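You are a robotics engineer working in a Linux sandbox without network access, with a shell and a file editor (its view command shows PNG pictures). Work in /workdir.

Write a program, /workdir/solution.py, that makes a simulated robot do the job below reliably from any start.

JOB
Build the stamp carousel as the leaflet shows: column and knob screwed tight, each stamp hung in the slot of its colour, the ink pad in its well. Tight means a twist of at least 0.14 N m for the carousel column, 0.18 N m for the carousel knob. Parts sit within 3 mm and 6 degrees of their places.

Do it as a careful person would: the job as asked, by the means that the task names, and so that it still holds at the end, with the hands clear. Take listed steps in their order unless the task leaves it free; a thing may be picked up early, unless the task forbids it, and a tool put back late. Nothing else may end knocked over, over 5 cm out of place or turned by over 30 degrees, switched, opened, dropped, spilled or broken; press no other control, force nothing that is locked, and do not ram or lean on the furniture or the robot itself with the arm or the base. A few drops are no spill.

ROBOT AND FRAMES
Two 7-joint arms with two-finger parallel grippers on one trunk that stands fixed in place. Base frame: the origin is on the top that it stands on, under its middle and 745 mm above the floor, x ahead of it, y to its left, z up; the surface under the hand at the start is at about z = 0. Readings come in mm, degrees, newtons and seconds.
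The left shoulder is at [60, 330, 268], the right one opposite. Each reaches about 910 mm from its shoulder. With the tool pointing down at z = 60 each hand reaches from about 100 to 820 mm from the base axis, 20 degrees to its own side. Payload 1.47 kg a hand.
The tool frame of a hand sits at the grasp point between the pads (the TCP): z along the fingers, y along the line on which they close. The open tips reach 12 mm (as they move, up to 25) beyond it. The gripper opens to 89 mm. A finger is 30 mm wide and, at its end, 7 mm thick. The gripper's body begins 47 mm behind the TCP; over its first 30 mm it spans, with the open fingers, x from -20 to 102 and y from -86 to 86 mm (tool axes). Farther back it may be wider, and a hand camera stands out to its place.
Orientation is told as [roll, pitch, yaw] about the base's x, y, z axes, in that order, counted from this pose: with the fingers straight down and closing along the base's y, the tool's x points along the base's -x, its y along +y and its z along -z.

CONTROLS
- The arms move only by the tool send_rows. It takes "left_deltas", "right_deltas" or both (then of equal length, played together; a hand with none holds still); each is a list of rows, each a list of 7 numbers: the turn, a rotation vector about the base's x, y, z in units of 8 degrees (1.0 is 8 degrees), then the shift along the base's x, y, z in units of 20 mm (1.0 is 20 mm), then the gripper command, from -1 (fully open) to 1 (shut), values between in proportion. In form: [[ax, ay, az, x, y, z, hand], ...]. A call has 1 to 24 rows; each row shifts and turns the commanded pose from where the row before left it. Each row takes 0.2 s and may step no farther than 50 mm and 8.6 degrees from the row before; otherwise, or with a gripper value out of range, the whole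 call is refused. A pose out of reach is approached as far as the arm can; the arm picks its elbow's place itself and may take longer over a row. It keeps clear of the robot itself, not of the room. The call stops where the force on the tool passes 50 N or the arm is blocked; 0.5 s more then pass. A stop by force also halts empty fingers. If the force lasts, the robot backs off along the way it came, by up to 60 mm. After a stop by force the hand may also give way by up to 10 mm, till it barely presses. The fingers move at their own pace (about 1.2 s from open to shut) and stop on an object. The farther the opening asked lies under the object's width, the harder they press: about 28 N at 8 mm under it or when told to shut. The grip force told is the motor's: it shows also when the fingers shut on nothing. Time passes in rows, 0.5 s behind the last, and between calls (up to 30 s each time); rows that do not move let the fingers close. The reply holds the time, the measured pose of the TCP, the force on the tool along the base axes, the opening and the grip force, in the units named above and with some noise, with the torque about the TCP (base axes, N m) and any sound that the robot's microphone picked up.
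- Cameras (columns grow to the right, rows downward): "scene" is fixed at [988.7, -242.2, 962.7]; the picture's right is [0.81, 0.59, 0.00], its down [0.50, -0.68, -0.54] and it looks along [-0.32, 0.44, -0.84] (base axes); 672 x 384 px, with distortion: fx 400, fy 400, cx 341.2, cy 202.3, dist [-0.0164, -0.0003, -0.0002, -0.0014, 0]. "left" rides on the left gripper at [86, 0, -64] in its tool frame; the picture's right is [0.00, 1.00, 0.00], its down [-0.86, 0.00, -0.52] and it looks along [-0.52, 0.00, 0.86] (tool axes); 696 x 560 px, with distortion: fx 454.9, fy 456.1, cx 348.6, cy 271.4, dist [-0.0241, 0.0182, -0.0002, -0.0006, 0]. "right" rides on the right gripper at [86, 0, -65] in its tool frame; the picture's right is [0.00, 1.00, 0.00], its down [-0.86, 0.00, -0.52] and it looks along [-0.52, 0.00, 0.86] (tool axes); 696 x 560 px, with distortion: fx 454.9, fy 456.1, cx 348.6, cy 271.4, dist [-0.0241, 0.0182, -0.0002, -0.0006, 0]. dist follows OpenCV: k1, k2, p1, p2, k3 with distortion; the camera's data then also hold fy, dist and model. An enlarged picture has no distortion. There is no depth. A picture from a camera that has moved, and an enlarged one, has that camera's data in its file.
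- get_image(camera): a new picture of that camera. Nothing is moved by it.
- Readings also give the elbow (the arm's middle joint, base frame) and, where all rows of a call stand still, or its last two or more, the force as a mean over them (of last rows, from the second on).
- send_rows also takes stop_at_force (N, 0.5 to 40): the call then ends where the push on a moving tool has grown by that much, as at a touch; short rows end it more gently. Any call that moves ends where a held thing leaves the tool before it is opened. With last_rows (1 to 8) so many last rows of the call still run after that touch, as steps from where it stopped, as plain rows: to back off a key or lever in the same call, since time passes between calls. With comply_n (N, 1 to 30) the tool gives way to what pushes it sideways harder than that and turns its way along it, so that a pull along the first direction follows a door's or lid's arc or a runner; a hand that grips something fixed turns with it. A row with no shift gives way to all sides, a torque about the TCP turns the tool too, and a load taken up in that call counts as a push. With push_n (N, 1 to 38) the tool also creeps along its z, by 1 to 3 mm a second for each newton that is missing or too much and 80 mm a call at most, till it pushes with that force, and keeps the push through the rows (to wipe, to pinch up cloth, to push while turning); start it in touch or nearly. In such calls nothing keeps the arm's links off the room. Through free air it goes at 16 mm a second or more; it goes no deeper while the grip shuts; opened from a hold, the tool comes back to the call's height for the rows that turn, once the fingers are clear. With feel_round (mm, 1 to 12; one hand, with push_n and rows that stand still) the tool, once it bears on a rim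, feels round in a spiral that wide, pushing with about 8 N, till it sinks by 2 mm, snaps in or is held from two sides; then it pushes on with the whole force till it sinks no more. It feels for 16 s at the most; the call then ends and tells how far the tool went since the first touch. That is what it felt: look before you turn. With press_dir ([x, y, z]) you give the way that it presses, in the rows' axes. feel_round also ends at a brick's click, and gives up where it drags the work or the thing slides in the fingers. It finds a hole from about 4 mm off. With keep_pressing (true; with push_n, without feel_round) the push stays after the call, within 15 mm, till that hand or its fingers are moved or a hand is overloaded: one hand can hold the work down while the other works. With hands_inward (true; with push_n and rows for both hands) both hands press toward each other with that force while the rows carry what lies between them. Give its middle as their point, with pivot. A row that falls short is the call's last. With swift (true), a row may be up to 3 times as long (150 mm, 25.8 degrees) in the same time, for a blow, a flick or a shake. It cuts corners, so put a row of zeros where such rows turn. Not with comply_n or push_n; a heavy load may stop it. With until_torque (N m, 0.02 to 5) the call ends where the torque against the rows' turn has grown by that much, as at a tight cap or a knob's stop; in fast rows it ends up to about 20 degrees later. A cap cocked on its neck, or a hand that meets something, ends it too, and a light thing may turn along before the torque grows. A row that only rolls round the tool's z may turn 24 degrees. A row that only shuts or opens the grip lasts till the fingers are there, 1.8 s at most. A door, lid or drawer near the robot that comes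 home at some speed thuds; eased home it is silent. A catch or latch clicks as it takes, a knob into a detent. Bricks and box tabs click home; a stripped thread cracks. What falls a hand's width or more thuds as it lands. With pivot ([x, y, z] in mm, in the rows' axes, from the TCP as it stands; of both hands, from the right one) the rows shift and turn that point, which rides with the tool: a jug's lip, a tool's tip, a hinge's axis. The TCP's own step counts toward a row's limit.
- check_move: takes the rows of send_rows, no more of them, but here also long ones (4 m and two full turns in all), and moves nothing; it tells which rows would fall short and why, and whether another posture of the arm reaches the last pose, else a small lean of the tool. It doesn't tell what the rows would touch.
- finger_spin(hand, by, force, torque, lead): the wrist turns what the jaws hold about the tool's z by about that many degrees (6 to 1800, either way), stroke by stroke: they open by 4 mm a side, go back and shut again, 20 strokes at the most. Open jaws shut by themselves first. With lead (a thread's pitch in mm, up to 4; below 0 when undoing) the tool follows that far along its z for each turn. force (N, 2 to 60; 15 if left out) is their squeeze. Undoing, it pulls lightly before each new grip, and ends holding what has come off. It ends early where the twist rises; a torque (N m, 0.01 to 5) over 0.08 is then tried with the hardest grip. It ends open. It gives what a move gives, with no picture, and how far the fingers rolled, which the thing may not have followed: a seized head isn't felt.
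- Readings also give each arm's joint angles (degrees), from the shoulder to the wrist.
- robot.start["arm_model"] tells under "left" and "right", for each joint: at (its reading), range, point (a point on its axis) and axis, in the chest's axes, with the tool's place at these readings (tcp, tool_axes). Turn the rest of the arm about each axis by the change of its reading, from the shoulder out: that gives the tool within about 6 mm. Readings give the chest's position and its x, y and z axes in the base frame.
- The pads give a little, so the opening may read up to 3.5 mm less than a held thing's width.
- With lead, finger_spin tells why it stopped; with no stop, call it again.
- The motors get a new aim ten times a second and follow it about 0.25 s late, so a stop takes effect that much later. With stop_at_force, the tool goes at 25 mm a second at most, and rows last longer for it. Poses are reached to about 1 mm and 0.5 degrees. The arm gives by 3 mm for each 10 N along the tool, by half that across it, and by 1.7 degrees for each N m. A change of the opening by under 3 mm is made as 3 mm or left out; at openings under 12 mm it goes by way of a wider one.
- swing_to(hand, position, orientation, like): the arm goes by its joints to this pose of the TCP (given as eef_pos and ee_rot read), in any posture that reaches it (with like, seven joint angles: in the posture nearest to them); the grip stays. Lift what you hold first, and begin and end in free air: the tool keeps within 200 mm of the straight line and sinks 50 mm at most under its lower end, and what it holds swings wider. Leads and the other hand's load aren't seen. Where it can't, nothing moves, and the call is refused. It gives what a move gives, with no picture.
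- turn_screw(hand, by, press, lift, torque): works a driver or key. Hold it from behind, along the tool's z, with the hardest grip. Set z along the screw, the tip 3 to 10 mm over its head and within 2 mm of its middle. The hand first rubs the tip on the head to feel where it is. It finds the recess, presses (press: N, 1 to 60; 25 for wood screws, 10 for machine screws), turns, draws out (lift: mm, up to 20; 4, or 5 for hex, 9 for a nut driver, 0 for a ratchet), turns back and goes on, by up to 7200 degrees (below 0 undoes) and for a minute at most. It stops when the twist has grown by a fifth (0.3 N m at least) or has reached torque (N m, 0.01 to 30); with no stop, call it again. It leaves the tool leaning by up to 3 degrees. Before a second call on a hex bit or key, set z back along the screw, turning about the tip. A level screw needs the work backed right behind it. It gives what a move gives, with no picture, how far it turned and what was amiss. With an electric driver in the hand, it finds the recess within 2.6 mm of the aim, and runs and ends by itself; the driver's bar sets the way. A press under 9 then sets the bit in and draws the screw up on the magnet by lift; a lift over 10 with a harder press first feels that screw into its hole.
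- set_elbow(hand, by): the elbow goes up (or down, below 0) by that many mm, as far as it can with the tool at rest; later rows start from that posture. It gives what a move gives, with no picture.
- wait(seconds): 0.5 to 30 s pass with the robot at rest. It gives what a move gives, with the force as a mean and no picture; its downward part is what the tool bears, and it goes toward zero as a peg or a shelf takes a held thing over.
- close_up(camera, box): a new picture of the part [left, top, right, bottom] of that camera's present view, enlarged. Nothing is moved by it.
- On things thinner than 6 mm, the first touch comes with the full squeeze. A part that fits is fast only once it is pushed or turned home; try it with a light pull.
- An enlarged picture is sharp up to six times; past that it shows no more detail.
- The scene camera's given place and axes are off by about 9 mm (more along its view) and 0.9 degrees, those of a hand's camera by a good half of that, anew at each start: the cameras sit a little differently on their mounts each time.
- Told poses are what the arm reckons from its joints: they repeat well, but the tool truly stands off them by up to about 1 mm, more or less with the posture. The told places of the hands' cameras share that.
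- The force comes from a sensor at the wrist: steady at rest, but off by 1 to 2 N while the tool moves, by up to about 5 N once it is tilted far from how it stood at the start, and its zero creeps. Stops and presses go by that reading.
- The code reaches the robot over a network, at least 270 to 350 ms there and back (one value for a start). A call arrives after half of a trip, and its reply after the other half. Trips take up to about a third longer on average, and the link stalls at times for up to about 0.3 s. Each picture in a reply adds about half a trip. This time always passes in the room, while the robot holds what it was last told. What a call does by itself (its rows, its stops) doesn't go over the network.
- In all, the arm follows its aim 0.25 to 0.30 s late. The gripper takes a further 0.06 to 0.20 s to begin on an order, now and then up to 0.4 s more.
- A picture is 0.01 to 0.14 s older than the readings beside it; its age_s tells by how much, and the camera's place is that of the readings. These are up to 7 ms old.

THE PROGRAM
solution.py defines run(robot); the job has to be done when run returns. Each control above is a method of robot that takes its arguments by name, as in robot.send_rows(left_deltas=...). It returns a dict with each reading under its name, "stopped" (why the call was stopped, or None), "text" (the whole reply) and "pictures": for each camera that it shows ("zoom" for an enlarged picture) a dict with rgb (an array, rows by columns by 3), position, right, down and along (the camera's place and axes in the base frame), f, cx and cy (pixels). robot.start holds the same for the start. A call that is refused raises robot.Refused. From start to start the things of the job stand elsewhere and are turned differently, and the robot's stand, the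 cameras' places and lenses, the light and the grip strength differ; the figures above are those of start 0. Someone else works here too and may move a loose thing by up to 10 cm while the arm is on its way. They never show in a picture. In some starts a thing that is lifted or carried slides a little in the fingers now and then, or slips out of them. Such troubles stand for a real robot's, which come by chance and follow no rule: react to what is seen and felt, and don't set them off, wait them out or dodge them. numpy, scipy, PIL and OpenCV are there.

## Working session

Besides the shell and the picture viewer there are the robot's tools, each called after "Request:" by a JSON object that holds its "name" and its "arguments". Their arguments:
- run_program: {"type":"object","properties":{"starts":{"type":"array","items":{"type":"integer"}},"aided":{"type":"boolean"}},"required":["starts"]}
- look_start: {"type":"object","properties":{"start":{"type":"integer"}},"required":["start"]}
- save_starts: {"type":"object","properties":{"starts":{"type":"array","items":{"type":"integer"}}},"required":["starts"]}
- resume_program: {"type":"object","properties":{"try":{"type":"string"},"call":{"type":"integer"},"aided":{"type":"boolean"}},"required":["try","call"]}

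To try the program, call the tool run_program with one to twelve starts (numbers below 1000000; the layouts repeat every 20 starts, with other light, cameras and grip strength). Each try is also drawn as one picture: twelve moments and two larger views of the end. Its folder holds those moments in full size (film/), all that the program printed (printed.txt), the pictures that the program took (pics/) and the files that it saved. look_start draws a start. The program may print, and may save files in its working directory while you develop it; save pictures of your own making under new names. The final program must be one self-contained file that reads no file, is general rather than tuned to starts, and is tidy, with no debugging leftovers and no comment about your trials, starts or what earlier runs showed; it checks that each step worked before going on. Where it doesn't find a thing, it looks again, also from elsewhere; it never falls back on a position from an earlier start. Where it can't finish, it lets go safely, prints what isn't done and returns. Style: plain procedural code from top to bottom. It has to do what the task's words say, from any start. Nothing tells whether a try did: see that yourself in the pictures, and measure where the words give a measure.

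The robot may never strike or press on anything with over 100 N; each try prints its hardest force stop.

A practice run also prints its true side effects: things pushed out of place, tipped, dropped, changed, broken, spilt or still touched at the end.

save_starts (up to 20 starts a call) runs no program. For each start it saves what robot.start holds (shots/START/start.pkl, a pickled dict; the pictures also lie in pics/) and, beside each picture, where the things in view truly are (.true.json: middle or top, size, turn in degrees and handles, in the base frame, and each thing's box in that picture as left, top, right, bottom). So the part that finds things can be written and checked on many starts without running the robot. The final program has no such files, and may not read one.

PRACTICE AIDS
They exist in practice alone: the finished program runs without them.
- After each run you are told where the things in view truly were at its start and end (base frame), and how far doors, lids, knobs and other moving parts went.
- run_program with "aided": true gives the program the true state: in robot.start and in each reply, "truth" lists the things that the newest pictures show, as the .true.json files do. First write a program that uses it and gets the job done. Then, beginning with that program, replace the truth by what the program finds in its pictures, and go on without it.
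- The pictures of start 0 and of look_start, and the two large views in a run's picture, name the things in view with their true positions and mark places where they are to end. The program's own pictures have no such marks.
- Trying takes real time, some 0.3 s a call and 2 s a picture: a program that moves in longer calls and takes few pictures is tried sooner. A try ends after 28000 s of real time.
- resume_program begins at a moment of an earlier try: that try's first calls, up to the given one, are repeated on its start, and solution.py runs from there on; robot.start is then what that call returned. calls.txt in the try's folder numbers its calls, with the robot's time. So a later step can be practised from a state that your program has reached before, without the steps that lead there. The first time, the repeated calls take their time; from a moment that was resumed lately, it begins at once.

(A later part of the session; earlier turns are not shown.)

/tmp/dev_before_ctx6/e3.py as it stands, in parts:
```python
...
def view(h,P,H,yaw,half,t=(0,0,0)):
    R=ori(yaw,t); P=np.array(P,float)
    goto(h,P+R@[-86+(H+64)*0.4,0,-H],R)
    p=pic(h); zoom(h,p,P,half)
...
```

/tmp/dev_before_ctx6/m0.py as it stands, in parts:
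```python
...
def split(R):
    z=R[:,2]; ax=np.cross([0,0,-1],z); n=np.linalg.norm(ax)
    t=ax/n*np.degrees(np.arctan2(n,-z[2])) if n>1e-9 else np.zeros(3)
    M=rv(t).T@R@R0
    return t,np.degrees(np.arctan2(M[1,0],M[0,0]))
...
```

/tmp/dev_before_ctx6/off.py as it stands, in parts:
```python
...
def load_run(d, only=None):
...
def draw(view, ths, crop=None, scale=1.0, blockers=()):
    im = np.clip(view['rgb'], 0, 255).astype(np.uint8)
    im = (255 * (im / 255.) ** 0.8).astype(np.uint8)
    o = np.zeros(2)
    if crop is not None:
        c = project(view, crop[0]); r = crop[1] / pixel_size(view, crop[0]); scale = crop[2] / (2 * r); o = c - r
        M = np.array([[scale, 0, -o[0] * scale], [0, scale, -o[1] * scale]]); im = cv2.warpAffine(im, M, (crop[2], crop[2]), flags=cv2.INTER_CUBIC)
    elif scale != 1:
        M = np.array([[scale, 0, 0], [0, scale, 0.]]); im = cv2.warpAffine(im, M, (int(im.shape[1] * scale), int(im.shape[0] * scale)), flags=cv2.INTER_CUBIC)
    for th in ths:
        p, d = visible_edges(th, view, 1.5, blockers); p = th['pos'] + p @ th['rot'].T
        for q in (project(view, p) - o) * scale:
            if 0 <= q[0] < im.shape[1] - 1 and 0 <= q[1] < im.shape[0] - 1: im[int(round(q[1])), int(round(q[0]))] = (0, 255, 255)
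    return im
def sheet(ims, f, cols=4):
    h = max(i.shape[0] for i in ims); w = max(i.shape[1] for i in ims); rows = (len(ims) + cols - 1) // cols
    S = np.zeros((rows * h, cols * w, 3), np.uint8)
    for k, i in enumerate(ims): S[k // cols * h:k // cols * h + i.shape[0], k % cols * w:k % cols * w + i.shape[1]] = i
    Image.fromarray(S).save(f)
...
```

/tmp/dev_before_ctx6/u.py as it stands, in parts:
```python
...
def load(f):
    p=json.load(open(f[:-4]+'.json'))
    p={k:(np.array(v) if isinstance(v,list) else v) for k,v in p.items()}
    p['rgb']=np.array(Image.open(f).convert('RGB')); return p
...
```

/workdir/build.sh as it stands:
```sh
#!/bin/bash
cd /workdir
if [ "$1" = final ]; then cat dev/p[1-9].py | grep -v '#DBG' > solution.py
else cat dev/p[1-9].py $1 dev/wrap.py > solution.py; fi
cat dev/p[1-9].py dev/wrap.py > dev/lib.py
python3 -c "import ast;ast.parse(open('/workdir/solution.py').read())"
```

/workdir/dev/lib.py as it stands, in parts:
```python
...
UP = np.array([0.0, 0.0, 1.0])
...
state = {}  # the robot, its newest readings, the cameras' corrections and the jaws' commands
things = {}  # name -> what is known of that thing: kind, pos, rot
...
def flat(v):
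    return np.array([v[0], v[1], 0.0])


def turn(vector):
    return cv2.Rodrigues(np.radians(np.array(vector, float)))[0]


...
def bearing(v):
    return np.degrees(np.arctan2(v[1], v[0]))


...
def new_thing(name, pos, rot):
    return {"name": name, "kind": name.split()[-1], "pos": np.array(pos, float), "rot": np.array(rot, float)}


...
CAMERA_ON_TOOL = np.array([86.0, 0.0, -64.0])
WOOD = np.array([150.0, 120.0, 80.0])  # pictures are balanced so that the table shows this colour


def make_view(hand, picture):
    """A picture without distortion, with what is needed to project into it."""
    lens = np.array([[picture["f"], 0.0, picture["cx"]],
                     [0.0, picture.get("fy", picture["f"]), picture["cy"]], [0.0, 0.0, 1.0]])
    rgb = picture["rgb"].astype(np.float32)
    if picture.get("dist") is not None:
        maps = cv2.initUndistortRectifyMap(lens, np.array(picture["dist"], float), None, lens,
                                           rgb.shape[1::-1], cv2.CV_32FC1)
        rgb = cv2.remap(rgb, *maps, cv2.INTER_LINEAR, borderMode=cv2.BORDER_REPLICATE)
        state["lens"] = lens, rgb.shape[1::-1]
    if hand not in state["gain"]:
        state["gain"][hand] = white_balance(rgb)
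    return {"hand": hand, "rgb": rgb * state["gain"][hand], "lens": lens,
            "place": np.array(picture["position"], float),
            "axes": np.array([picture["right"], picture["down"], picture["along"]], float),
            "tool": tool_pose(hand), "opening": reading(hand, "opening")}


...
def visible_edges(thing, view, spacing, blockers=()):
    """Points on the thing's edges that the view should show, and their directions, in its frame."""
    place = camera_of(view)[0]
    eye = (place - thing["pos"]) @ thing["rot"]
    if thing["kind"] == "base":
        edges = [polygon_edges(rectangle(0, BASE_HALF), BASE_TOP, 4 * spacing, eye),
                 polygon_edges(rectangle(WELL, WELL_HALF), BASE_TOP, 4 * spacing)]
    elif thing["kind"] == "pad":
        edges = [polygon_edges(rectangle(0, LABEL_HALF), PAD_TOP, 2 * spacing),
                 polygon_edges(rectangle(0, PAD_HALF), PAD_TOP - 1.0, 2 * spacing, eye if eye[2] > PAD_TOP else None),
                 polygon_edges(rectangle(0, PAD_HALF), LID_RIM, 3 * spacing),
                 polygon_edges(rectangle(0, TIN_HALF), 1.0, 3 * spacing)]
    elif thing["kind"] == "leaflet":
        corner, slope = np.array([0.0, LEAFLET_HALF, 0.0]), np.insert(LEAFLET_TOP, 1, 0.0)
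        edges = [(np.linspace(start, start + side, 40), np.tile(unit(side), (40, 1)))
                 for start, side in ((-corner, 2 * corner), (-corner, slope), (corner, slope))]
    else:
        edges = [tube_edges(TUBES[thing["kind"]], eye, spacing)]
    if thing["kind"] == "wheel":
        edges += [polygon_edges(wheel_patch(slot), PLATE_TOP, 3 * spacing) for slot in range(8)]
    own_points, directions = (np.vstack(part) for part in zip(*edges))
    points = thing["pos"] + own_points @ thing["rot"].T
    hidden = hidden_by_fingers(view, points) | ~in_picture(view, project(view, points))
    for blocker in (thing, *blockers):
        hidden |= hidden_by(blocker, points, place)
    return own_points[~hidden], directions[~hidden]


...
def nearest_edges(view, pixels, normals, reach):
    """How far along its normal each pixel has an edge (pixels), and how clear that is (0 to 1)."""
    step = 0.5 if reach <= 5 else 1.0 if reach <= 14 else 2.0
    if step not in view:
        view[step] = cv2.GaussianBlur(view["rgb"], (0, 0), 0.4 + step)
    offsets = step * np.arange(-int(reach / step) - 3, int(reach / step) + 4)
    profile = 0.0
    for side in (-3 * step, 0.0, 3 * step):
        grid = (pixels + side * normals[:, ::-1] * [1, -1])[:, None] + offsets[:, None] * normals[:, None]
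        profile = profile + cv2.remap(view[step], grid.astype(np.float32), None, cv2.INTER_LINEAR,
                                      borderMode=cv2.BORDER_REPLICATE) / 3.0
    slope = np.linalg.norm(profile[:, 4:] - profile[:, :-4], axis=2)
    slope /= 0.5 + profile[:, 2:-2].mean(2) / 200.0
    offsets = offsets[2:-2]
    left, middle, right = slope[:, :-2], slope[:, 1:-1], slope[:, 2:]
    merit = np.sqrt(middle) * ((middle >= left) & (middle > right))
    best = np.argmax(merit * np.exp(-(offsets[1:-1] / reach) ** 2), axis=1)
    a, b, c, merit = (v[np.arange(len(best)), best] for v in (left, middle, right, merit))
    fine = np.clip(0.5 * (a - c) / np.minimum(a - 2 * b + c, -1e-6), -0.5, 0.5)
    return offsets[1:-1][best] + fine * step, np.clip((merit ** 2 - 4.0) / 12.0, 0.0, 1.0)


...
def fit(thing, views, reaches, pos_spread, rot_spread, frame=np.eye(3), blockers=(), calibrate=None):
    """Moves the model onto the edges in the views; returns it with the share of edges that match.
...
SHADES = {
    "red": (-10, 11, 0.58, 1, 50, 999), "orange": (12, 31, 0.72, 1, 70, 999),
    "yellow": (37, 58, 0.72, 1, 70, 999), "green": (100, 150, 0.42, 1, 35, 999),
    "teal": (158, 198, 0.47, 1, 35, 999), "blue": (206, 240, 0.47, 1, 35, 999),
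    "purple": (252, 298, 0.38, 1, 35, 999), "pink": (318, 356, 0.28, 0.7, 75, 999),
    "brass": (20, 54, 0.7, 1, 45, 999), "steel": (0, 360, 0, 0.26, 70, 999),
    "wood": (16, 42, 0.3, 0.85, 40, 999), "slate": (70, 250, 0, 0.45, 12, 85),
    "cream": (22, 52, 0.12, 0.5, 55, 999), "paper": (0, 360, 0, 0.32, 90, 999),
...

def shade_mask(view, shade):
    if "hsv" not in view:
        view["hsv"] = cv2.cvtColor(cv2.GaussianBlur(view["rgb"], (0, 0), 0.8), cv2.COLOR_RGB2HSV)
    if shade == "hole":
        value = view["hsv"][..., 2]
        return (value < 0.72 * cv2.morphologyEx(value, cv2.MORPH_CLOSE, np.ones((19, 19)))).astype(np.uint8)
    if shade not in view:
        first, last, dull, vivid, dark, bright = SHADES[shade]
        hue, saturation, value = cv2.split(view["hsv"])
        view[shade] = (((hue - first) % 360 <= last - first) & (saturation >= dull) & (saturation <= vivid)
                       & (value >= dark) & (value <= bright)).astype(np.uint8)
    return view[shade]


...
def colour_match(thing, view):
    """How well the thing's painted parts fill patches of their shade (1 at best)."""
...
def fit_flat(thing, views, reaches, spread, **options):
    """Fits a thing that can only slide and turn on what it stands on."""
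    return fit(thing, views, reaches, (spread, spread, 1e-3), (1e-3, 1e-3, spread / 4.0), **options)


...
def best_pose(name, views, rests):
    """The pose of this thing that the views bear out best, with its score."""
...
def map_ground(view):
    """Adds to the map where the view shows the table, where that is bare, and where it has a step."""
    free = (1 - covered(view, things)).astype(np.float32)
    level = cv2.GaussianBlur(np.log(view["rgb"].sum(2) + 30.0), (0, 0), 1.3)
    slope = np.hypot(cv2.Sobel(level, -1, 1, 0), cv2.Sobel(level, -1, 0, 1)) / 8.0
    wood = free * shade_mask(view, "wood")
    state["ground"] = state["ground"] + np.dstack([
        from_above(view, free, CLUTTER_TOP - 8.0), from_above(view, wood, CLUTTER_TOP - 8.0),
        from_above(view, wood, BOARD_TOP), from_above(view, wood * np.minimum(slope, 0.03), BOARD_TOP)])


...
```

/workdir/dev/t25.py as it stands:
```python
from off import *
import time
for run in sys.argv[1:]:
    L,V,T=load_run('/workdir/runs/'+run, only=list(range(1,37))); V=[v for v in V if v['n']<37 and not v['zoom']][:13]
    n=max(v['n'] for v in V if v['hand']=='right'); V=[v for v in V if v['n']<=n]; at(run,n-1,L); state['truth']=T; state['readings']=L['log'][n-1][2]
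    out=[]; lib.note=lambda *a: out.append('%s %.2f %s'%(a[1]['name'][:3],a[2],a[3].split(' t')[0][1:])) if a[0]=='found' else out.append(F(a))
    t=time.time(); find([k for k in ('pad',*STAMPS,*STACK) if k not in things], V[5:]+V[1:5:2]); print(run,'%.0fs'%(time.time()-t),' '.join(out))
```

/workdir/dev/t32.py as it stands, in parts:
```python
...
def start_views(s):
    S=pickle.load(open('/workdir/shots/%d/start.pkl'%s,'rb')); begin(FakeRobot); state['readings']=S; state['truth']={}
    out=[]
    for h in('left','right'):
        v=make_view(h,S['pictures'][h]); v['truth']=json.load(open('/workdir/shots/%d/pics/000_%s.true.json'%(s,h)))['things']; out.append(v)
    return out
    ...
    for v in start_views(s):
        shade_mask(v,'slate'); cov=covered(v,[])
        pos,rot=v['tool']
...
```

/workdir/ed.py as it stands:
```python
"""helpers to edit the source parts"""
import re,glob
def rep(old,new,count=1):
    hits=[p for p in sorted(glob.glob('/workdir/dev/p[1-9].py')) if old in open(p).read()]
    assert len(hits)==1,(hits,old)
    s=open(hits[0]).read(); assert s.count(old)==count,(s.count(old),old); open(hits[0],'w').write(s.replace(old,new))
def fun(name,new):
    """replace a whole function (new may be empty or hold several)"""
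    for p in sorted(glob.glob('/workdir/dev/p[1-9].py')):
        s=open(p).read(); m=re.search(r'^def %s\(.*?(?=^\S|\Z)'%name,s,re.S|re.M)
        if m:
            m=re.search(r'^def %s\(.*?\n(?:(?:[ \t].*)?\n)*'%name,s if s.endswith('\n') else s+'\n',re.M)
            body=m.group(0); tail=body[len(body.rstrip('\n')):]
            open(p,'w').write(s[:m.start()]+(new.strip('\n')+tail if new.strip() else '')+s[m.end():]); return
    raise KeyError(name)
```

```bash
cd /workdir && python3 - <<'E'
from ed import *
rep('''WOOD = np.array([150.0, 120.0, 80.0])  # pictures are balanced so that the table shows this colour
''','''WOOD = np.array([150.0, 120.0, 80.0])  # pictures are balanced so that the table shows this colour
GRADES = 32.0  # to spare memory they are kept as whole numbers, with this many steps to a grey level
''')
rep('''"rgb": rgb * state["gain"][hand], "lens": lens,''','''"rgb": (rgb * state["gain"][hand] * GRADES + 0.5).astype(np.uint16), "lens": lens,''')
rep('''borderMode=cv2.BORDER_REPLICATE) / 3.0
''','''borderMode=cv2.BORDER_REPLICATE) / (3.0 * GRADES)
''')
rep('''np.log(view["rgb"].sum(2) + 30.0)''','''np.log(view["rgb"].sum(2, np.float32) / GRADES + 30.0)''')
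rep('''"slate": (70, 250, 0, 0.45, 12, 85)''','''"slate": (44, 260, 0, 0.42, 10, 85)''')
fun('shade_mask','''
def shade_mask(view, shade):
    """The pixels of a shade; a hole is whatever is small and much darker than what lies round it."""
    if "shades" not in view:
        hsv = cv2.cvtColor(cv2.GaussianBlur(view["rgb"].astype(np.float32) / GRADES, (0, 0), 0.8), cv2.COLOR_RGB2HSV)
        masks = {"hole": hsv[..., 2] < 0.72 * cv2.morphologyEx(hsv[..., 2], cv2.MORPH_CLOSE, np.ones((19, 19)))}
        for name, bounds in SHADES.items():
            least, most = np.array(bounds, float).reshape(3, 2).T
            masks[name] = cv2.inRange(hsv, least, most) | cv2.inRange(hsv, least + [360, 0, 0], most + [360, 0, 0])
        view["shades"] = {name: np.packbits(mask, axis=1) for name, mask in masks.items()}
    return np.unpackbits(view["shades"][shade], axis=1, count=view["rgb"].shape[1])
''')
E
./build.sh && cd dev && sed -i "s|im = np.clip(view\['rgb'\], 0, 255)|im = np.clip(view['rgb'] / GRADES, 0, 255)|" off.py && cat >> off.py <<'E'
def hsv_of(v): return cv2.cvtColor(cv2.GaussianBlur(v['rgb'].astype(np.float32) / GRADES, (0, 0), 0.8), cv2.COLOR_RGB2HSV)
E
sed -i "s|shade_mask(v,'slate'); cov|v['hsv']=hsv_of(v); cov|" t32.py && cat > t34.py <<'E'
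from off import *
import resource,time
for run in sys.argv[1:]:
    L,V,T=load_run('/workdir/runs/'+run, only=list(range(1,32))); V=[v for v in V if v['n']<32 and not v['zoom']][:9]
    b=T['stamp carousel base']; out=[]; things.clear()
    for v in V:
        th,sc=best_pose('base',[v],[(0,0)])
        out.append('%d:%.2f'%(v['n'],sc)+(' e%.0f'%np.linalg.norm(th['pos'][:2]-b['centre'][:2]) if th else ''))
    print(run,*out,resource.getrusage(resource.RUSAGE_SELF).ru_maxrss//1024)
E
python3 t34.py 026_start102 026_start101 026_start104 026_start105 026_start108 026_start119; python3 t25.py 026_start101 026_start108
```

```text
026_start102 7:0.55 e10 9:0.54 e10 11:0.00 13:0.00 15:0.00 18:0.69 e19 21:0.60 e16 23:0.67 e21 26:0.48 e489 170
026_start101 7:1.07 e11 9:1.06 e10 11:1.22 e10 13:1.11 e10 16:0.86 e9 19:0.00 21:0.95 e17 23:0.00 26:0.83 e12 222
026_start104 8:1.18 e2 10:0.95 e2 12:0.91 e1 15:0.92 e4 18:0.53 e5 21:0.00 23:0.91 e24 25:0.00 28:0.95 e6 242
026_start105 8:0.69 e4 10:0.60 e5 12:0.97 e2 14:0.87 e9 16:0.24 e7 18:0.00 20:1.13 e2 22:0.00 25:0.00 245
026_start108 7:1.04 e5 9:1.20 e3 11:1.09 e3 14:1.08 e1 17:1.07 e4 20:0.00 22:1.04 e3 24:0.00 27:0.00 245
026_start119 7:1.17 e7 9:1.20 e8 11:1.23 e9 13:1.18 e7 15:0.89 e5 18:0.00 20:1.02 e10 22:0.00 25:1.07 e6 245
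026_start101 36s pad 0.92 [0.1 -0.4 1.4] yel 0.78 [-0.0 -0.2 0.0] gre 0.65 [0.3 0.3 -0.0] tea 0.54 [-0.3 -0.6 0.0] pur 0.73 [0.2 0.0 -0.0] red 0.76 [-0.4 0.7 0.0] ora 0.71 [-0.0 0.2 0.0] col 0.73 [-1.0 -0.1 0.5] rin 0.92 [-0.4 0.7 0.3] sle 0.85 [-0.6 0.5 0.0] dis 0.84 [-0.2 0.9 0.0] kno 0.83 [0.1 0.6 0.0] blu 0.72 [0.1 0.2 -0.1] pin 0.71 [0.2 0.8 -0.0]
026_start108 54s yel 0.77 [-0.7 -0.2 0.0] gre 0.69 [-0.9 0.2 0.0] tea 0.67 [-1.2 0.2 0.0] blu 0.70 [-0.6 0.5 0.0] red 0.76 [-0.9 0.2 0.0] ora 0.90 [-0.5 0.0 0.0] col 0.70 [-2.4 -0.8 0.5] dis 0.70 [-1.4 1.8 -0.0] pin 0.78 [-1.0 -0.6 0.5] kno 0.75 [-1.5 2.5 0.0] pur 0.73 [-1.5 0.1 -0.0] rin 0.69 [-1.0 0.3 0.3] pad 0.62 [-0.9 0.0 0.5] sle 0.59 [-1.8 1.9 0.0]
```

```bash
cd /workdir/dev && cat > t35.py <<'E'
from off import *
ims=[]
for run,ns in (('026_start102',(7,21,26)),('026_start105',(8,16,14))):
    L,V,T=load_run('/workdir/runs/'+run, only=list(ns)); things.clear()
    for v in V:
        if v['n'] in ns:
            th,sc=best_pose('base',[v],[(0,0)])
            print(run,v['n'],round(sc,2),round(colour_match(th,v),2))
            im=draw(v,[th]); m=shade_mask(v,'slate')>0; im[m]=(0.6*im[m]+[100,0,0]).astype(np.uint8); im=cv2.dilate(im,np.ones((2,2))); ims.append(cv2.resize(im,None,fx=.8,fy=.8,interpolation=cv2.INTER_AREA))
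sheet(ims,'/workdir/v/a.png',3)
E
python3 t35.py
```

```text
026_start102 7 0.55 0.85
026_start102 21 0.6 0.84
026_start102 26 0.48 0.5
026_start105 8 0.69 0.95
026_start105 14 0.87 0.96
026_start105 16 0.24 0.95
```

View /workdir/v/a.png

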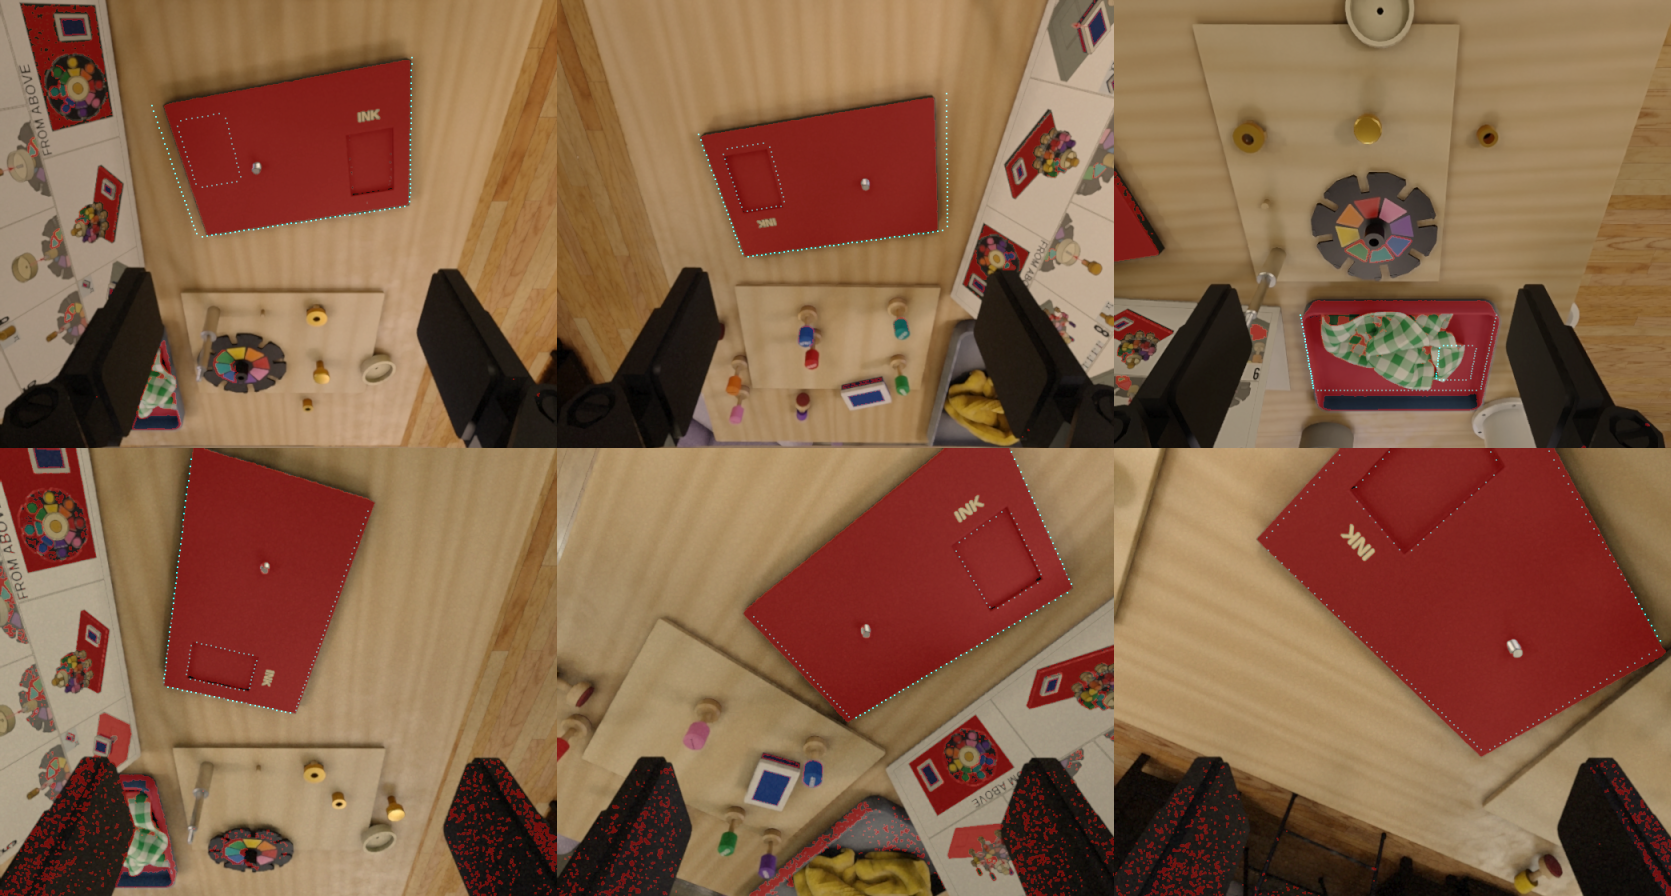

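```bash
cd /workdir && python3 - <<'E'
from ed import *
rep('''    if thing["kind"] == "base":
        thing, match = fit_flat(dict(thing, pos=flat(thing["pos"])), views, (20, 12, 6, 3, 1.5), 20.0)
''','''    if thing["kind"] == "base":  # a camera that is not yet calibrated misjudges its height and tilt
        thing, match = fit(dict(thing, pos=flat(thing["pos"])), views, (20, 12, 6, 3, 1.5), (20, 20, 12), (0.7, 0.7, 5))
        thing = new_thing("base", flat(thing["pos"]), turn(UP * bearing(thing["rot"][:, 0])))
''')
E
./build.sh && cd dev && python3 t34.py 026_start102 026_start101 026_start104 026_start105 026_start108 026_start119
cat > t36.py <<'E'
from t32 import *
rows=[]
for d in sorted(glob.glob('/workdir/shots/*')):
    s=int(d.split('/')[-1])
    if s<100: continue
    S=pickle.load(open(d+'/start.pkl','rb')); r=[s]
    for v in start_views(s):
        raw=S['pictures'][v['hand']]['rgb'].astype(np.float32)*state['gain'][v['hand']]; g=raw.mean(2)
        lap=np.abs(g-cv2.GaussianBlur(g,(0,0),1.0)); noise=np.median(lap[:300])
        gr=np.hypot(cv2.Sobel(g,-1,1,0),cv2.Sobel(g,-1,0,1)); g2=cv2.GaussianBlur(g,(0,0),2.0); gr2=np.hypot(cv2.Sobel(g2,-1,1,0),cv2.Sobel(g2,-1,0,1)); m=gr2>np.percentile(gr2,99.3)
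        gain=state['gain'][v['hand']]
        r+=[noise,np.percentile(gr[m],90)/np.percentile(gr2[m],90),gain[1],gain[0]/gain[2],S['pictures'][v['hand']]['f']]
    rows.append(r)
R=np.array(rows)
for i,n in enumerate(['noise','sharp','gain','cast','f']*2):
    o=np.argsort(R[:,i+1]); print('LR'[i//5],n,'lo',[(int(R[k,0]),round(float(R[k,i+1]),2)) for k in o[:4]],'hi',[(int(R[k,0]),round(float(R[k,i+1]),2)) for k in o[-4:]])
E
python3 t36.py
```

```text
026_start102 7:1.13 e5 9:1.13 e5 11:0.00 13:0.00 15:0.00 18:1.11 e7 21:1.13 e4 23:0.83 e7 26:0.44 e483 170
026_start101 7:1.16 e12 9:0.91 e9 11:1.22 e10 13:1.20 e10 16:1.22 e9 19:0.00 21:0.68 e52 23:0.00 26:0.81 e20 220
026_start104 8:1.21 e4 10:1.23 e3 12:1.22 e3 15:1.23 e4 18:1.23 e5 21:0.00 23:0.95 e16 25:0.00 28:1.04 e6 241
026_start105 8:1.12 e8 10:1.01 e12 12:1.20 e7 14:1.19 e7 16:1.18 e7 18:0.00 20:1.12 e4 22:0.00 25:0.00 246
026_start108 7:1.16 e4 9:1.21 e4 11:1.22 e2 14:1.22 e1 17:1.21 e2 20:0.00 22:1.04 e3 24:0.00 27:0.00 247
026_start119 7:1.19 e8 9:1.21 e8 11:0.85 e11 13:1.20 e8 15:1.22 e5 18:0.00 20:1.04 e16 22:0.00 25:0.34 e82 247
L noise lo [(230, 0.33), (257, 0.36), (242, 0.4), (250, 0.4)] hi [(221, 1.44), (119, 1.49), (202, 1.5), (232, 1.61)]
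L sharp lo [(100, 1.87), (115, 1.88), (232, 1.89), (202, 1.9)] hi [(118, 2.89), (205, 2.92), (236, 2.97), (217, 2.98)]
L gain lo [(252, 0.82), (246, 0.86), (257, 0.9), (242, 0.92)] hi [(215, 1.37), (233, 1.38), (220, 1.4), (118, 1.41)]
L cast lo [(232, 0.79), (210, 0.87), (217, 0.91), (206, 1.0)] hi [(242, 1.53), (257, 1.55), (240, 1.55), (105, 1.57)]
L f lo [(100, 454.9), (101, 454.9), (102, 454.9), (103, 454.9)] hi [(256, 454.9), (257, 454.9), (258, 454.9), (259, 454.9)]
R noise lo [(209, 0.36), (208, 0.37), (210, 0.38), (250, 0.39)] hi [(220, 1.29), (104, 1.33), (226, 1.39), (111, 1.66)]
R sharp lo [(208, 1.78), (114, 1.81), (107, 1.87), (250, 1.9)] hi [(248, 2.79), (242, 2.81), (220, 2.84), (102, 2.93)]
R gain lo [(102, 0.77), (252, 0.77), (224, 0.83), (248, 0.85)] hi [(234, 1.28), (117, 1.3), (111, 1.33), (236, 1.46)]
R cast lo [(206, 1.0), (207, 1.01), (117, 1.02), (236, 1.02)] hi [(238, 1.46), (214, 1.47), (249, 1.47), (201, 1.48)]
R f lo [(100, 454.9), (101, 454.9), (102, 454.9), (103, 454.9)] hi [(256, 454.9), (257, 454.9), (258, 454.9), (259, 454.9)]
```

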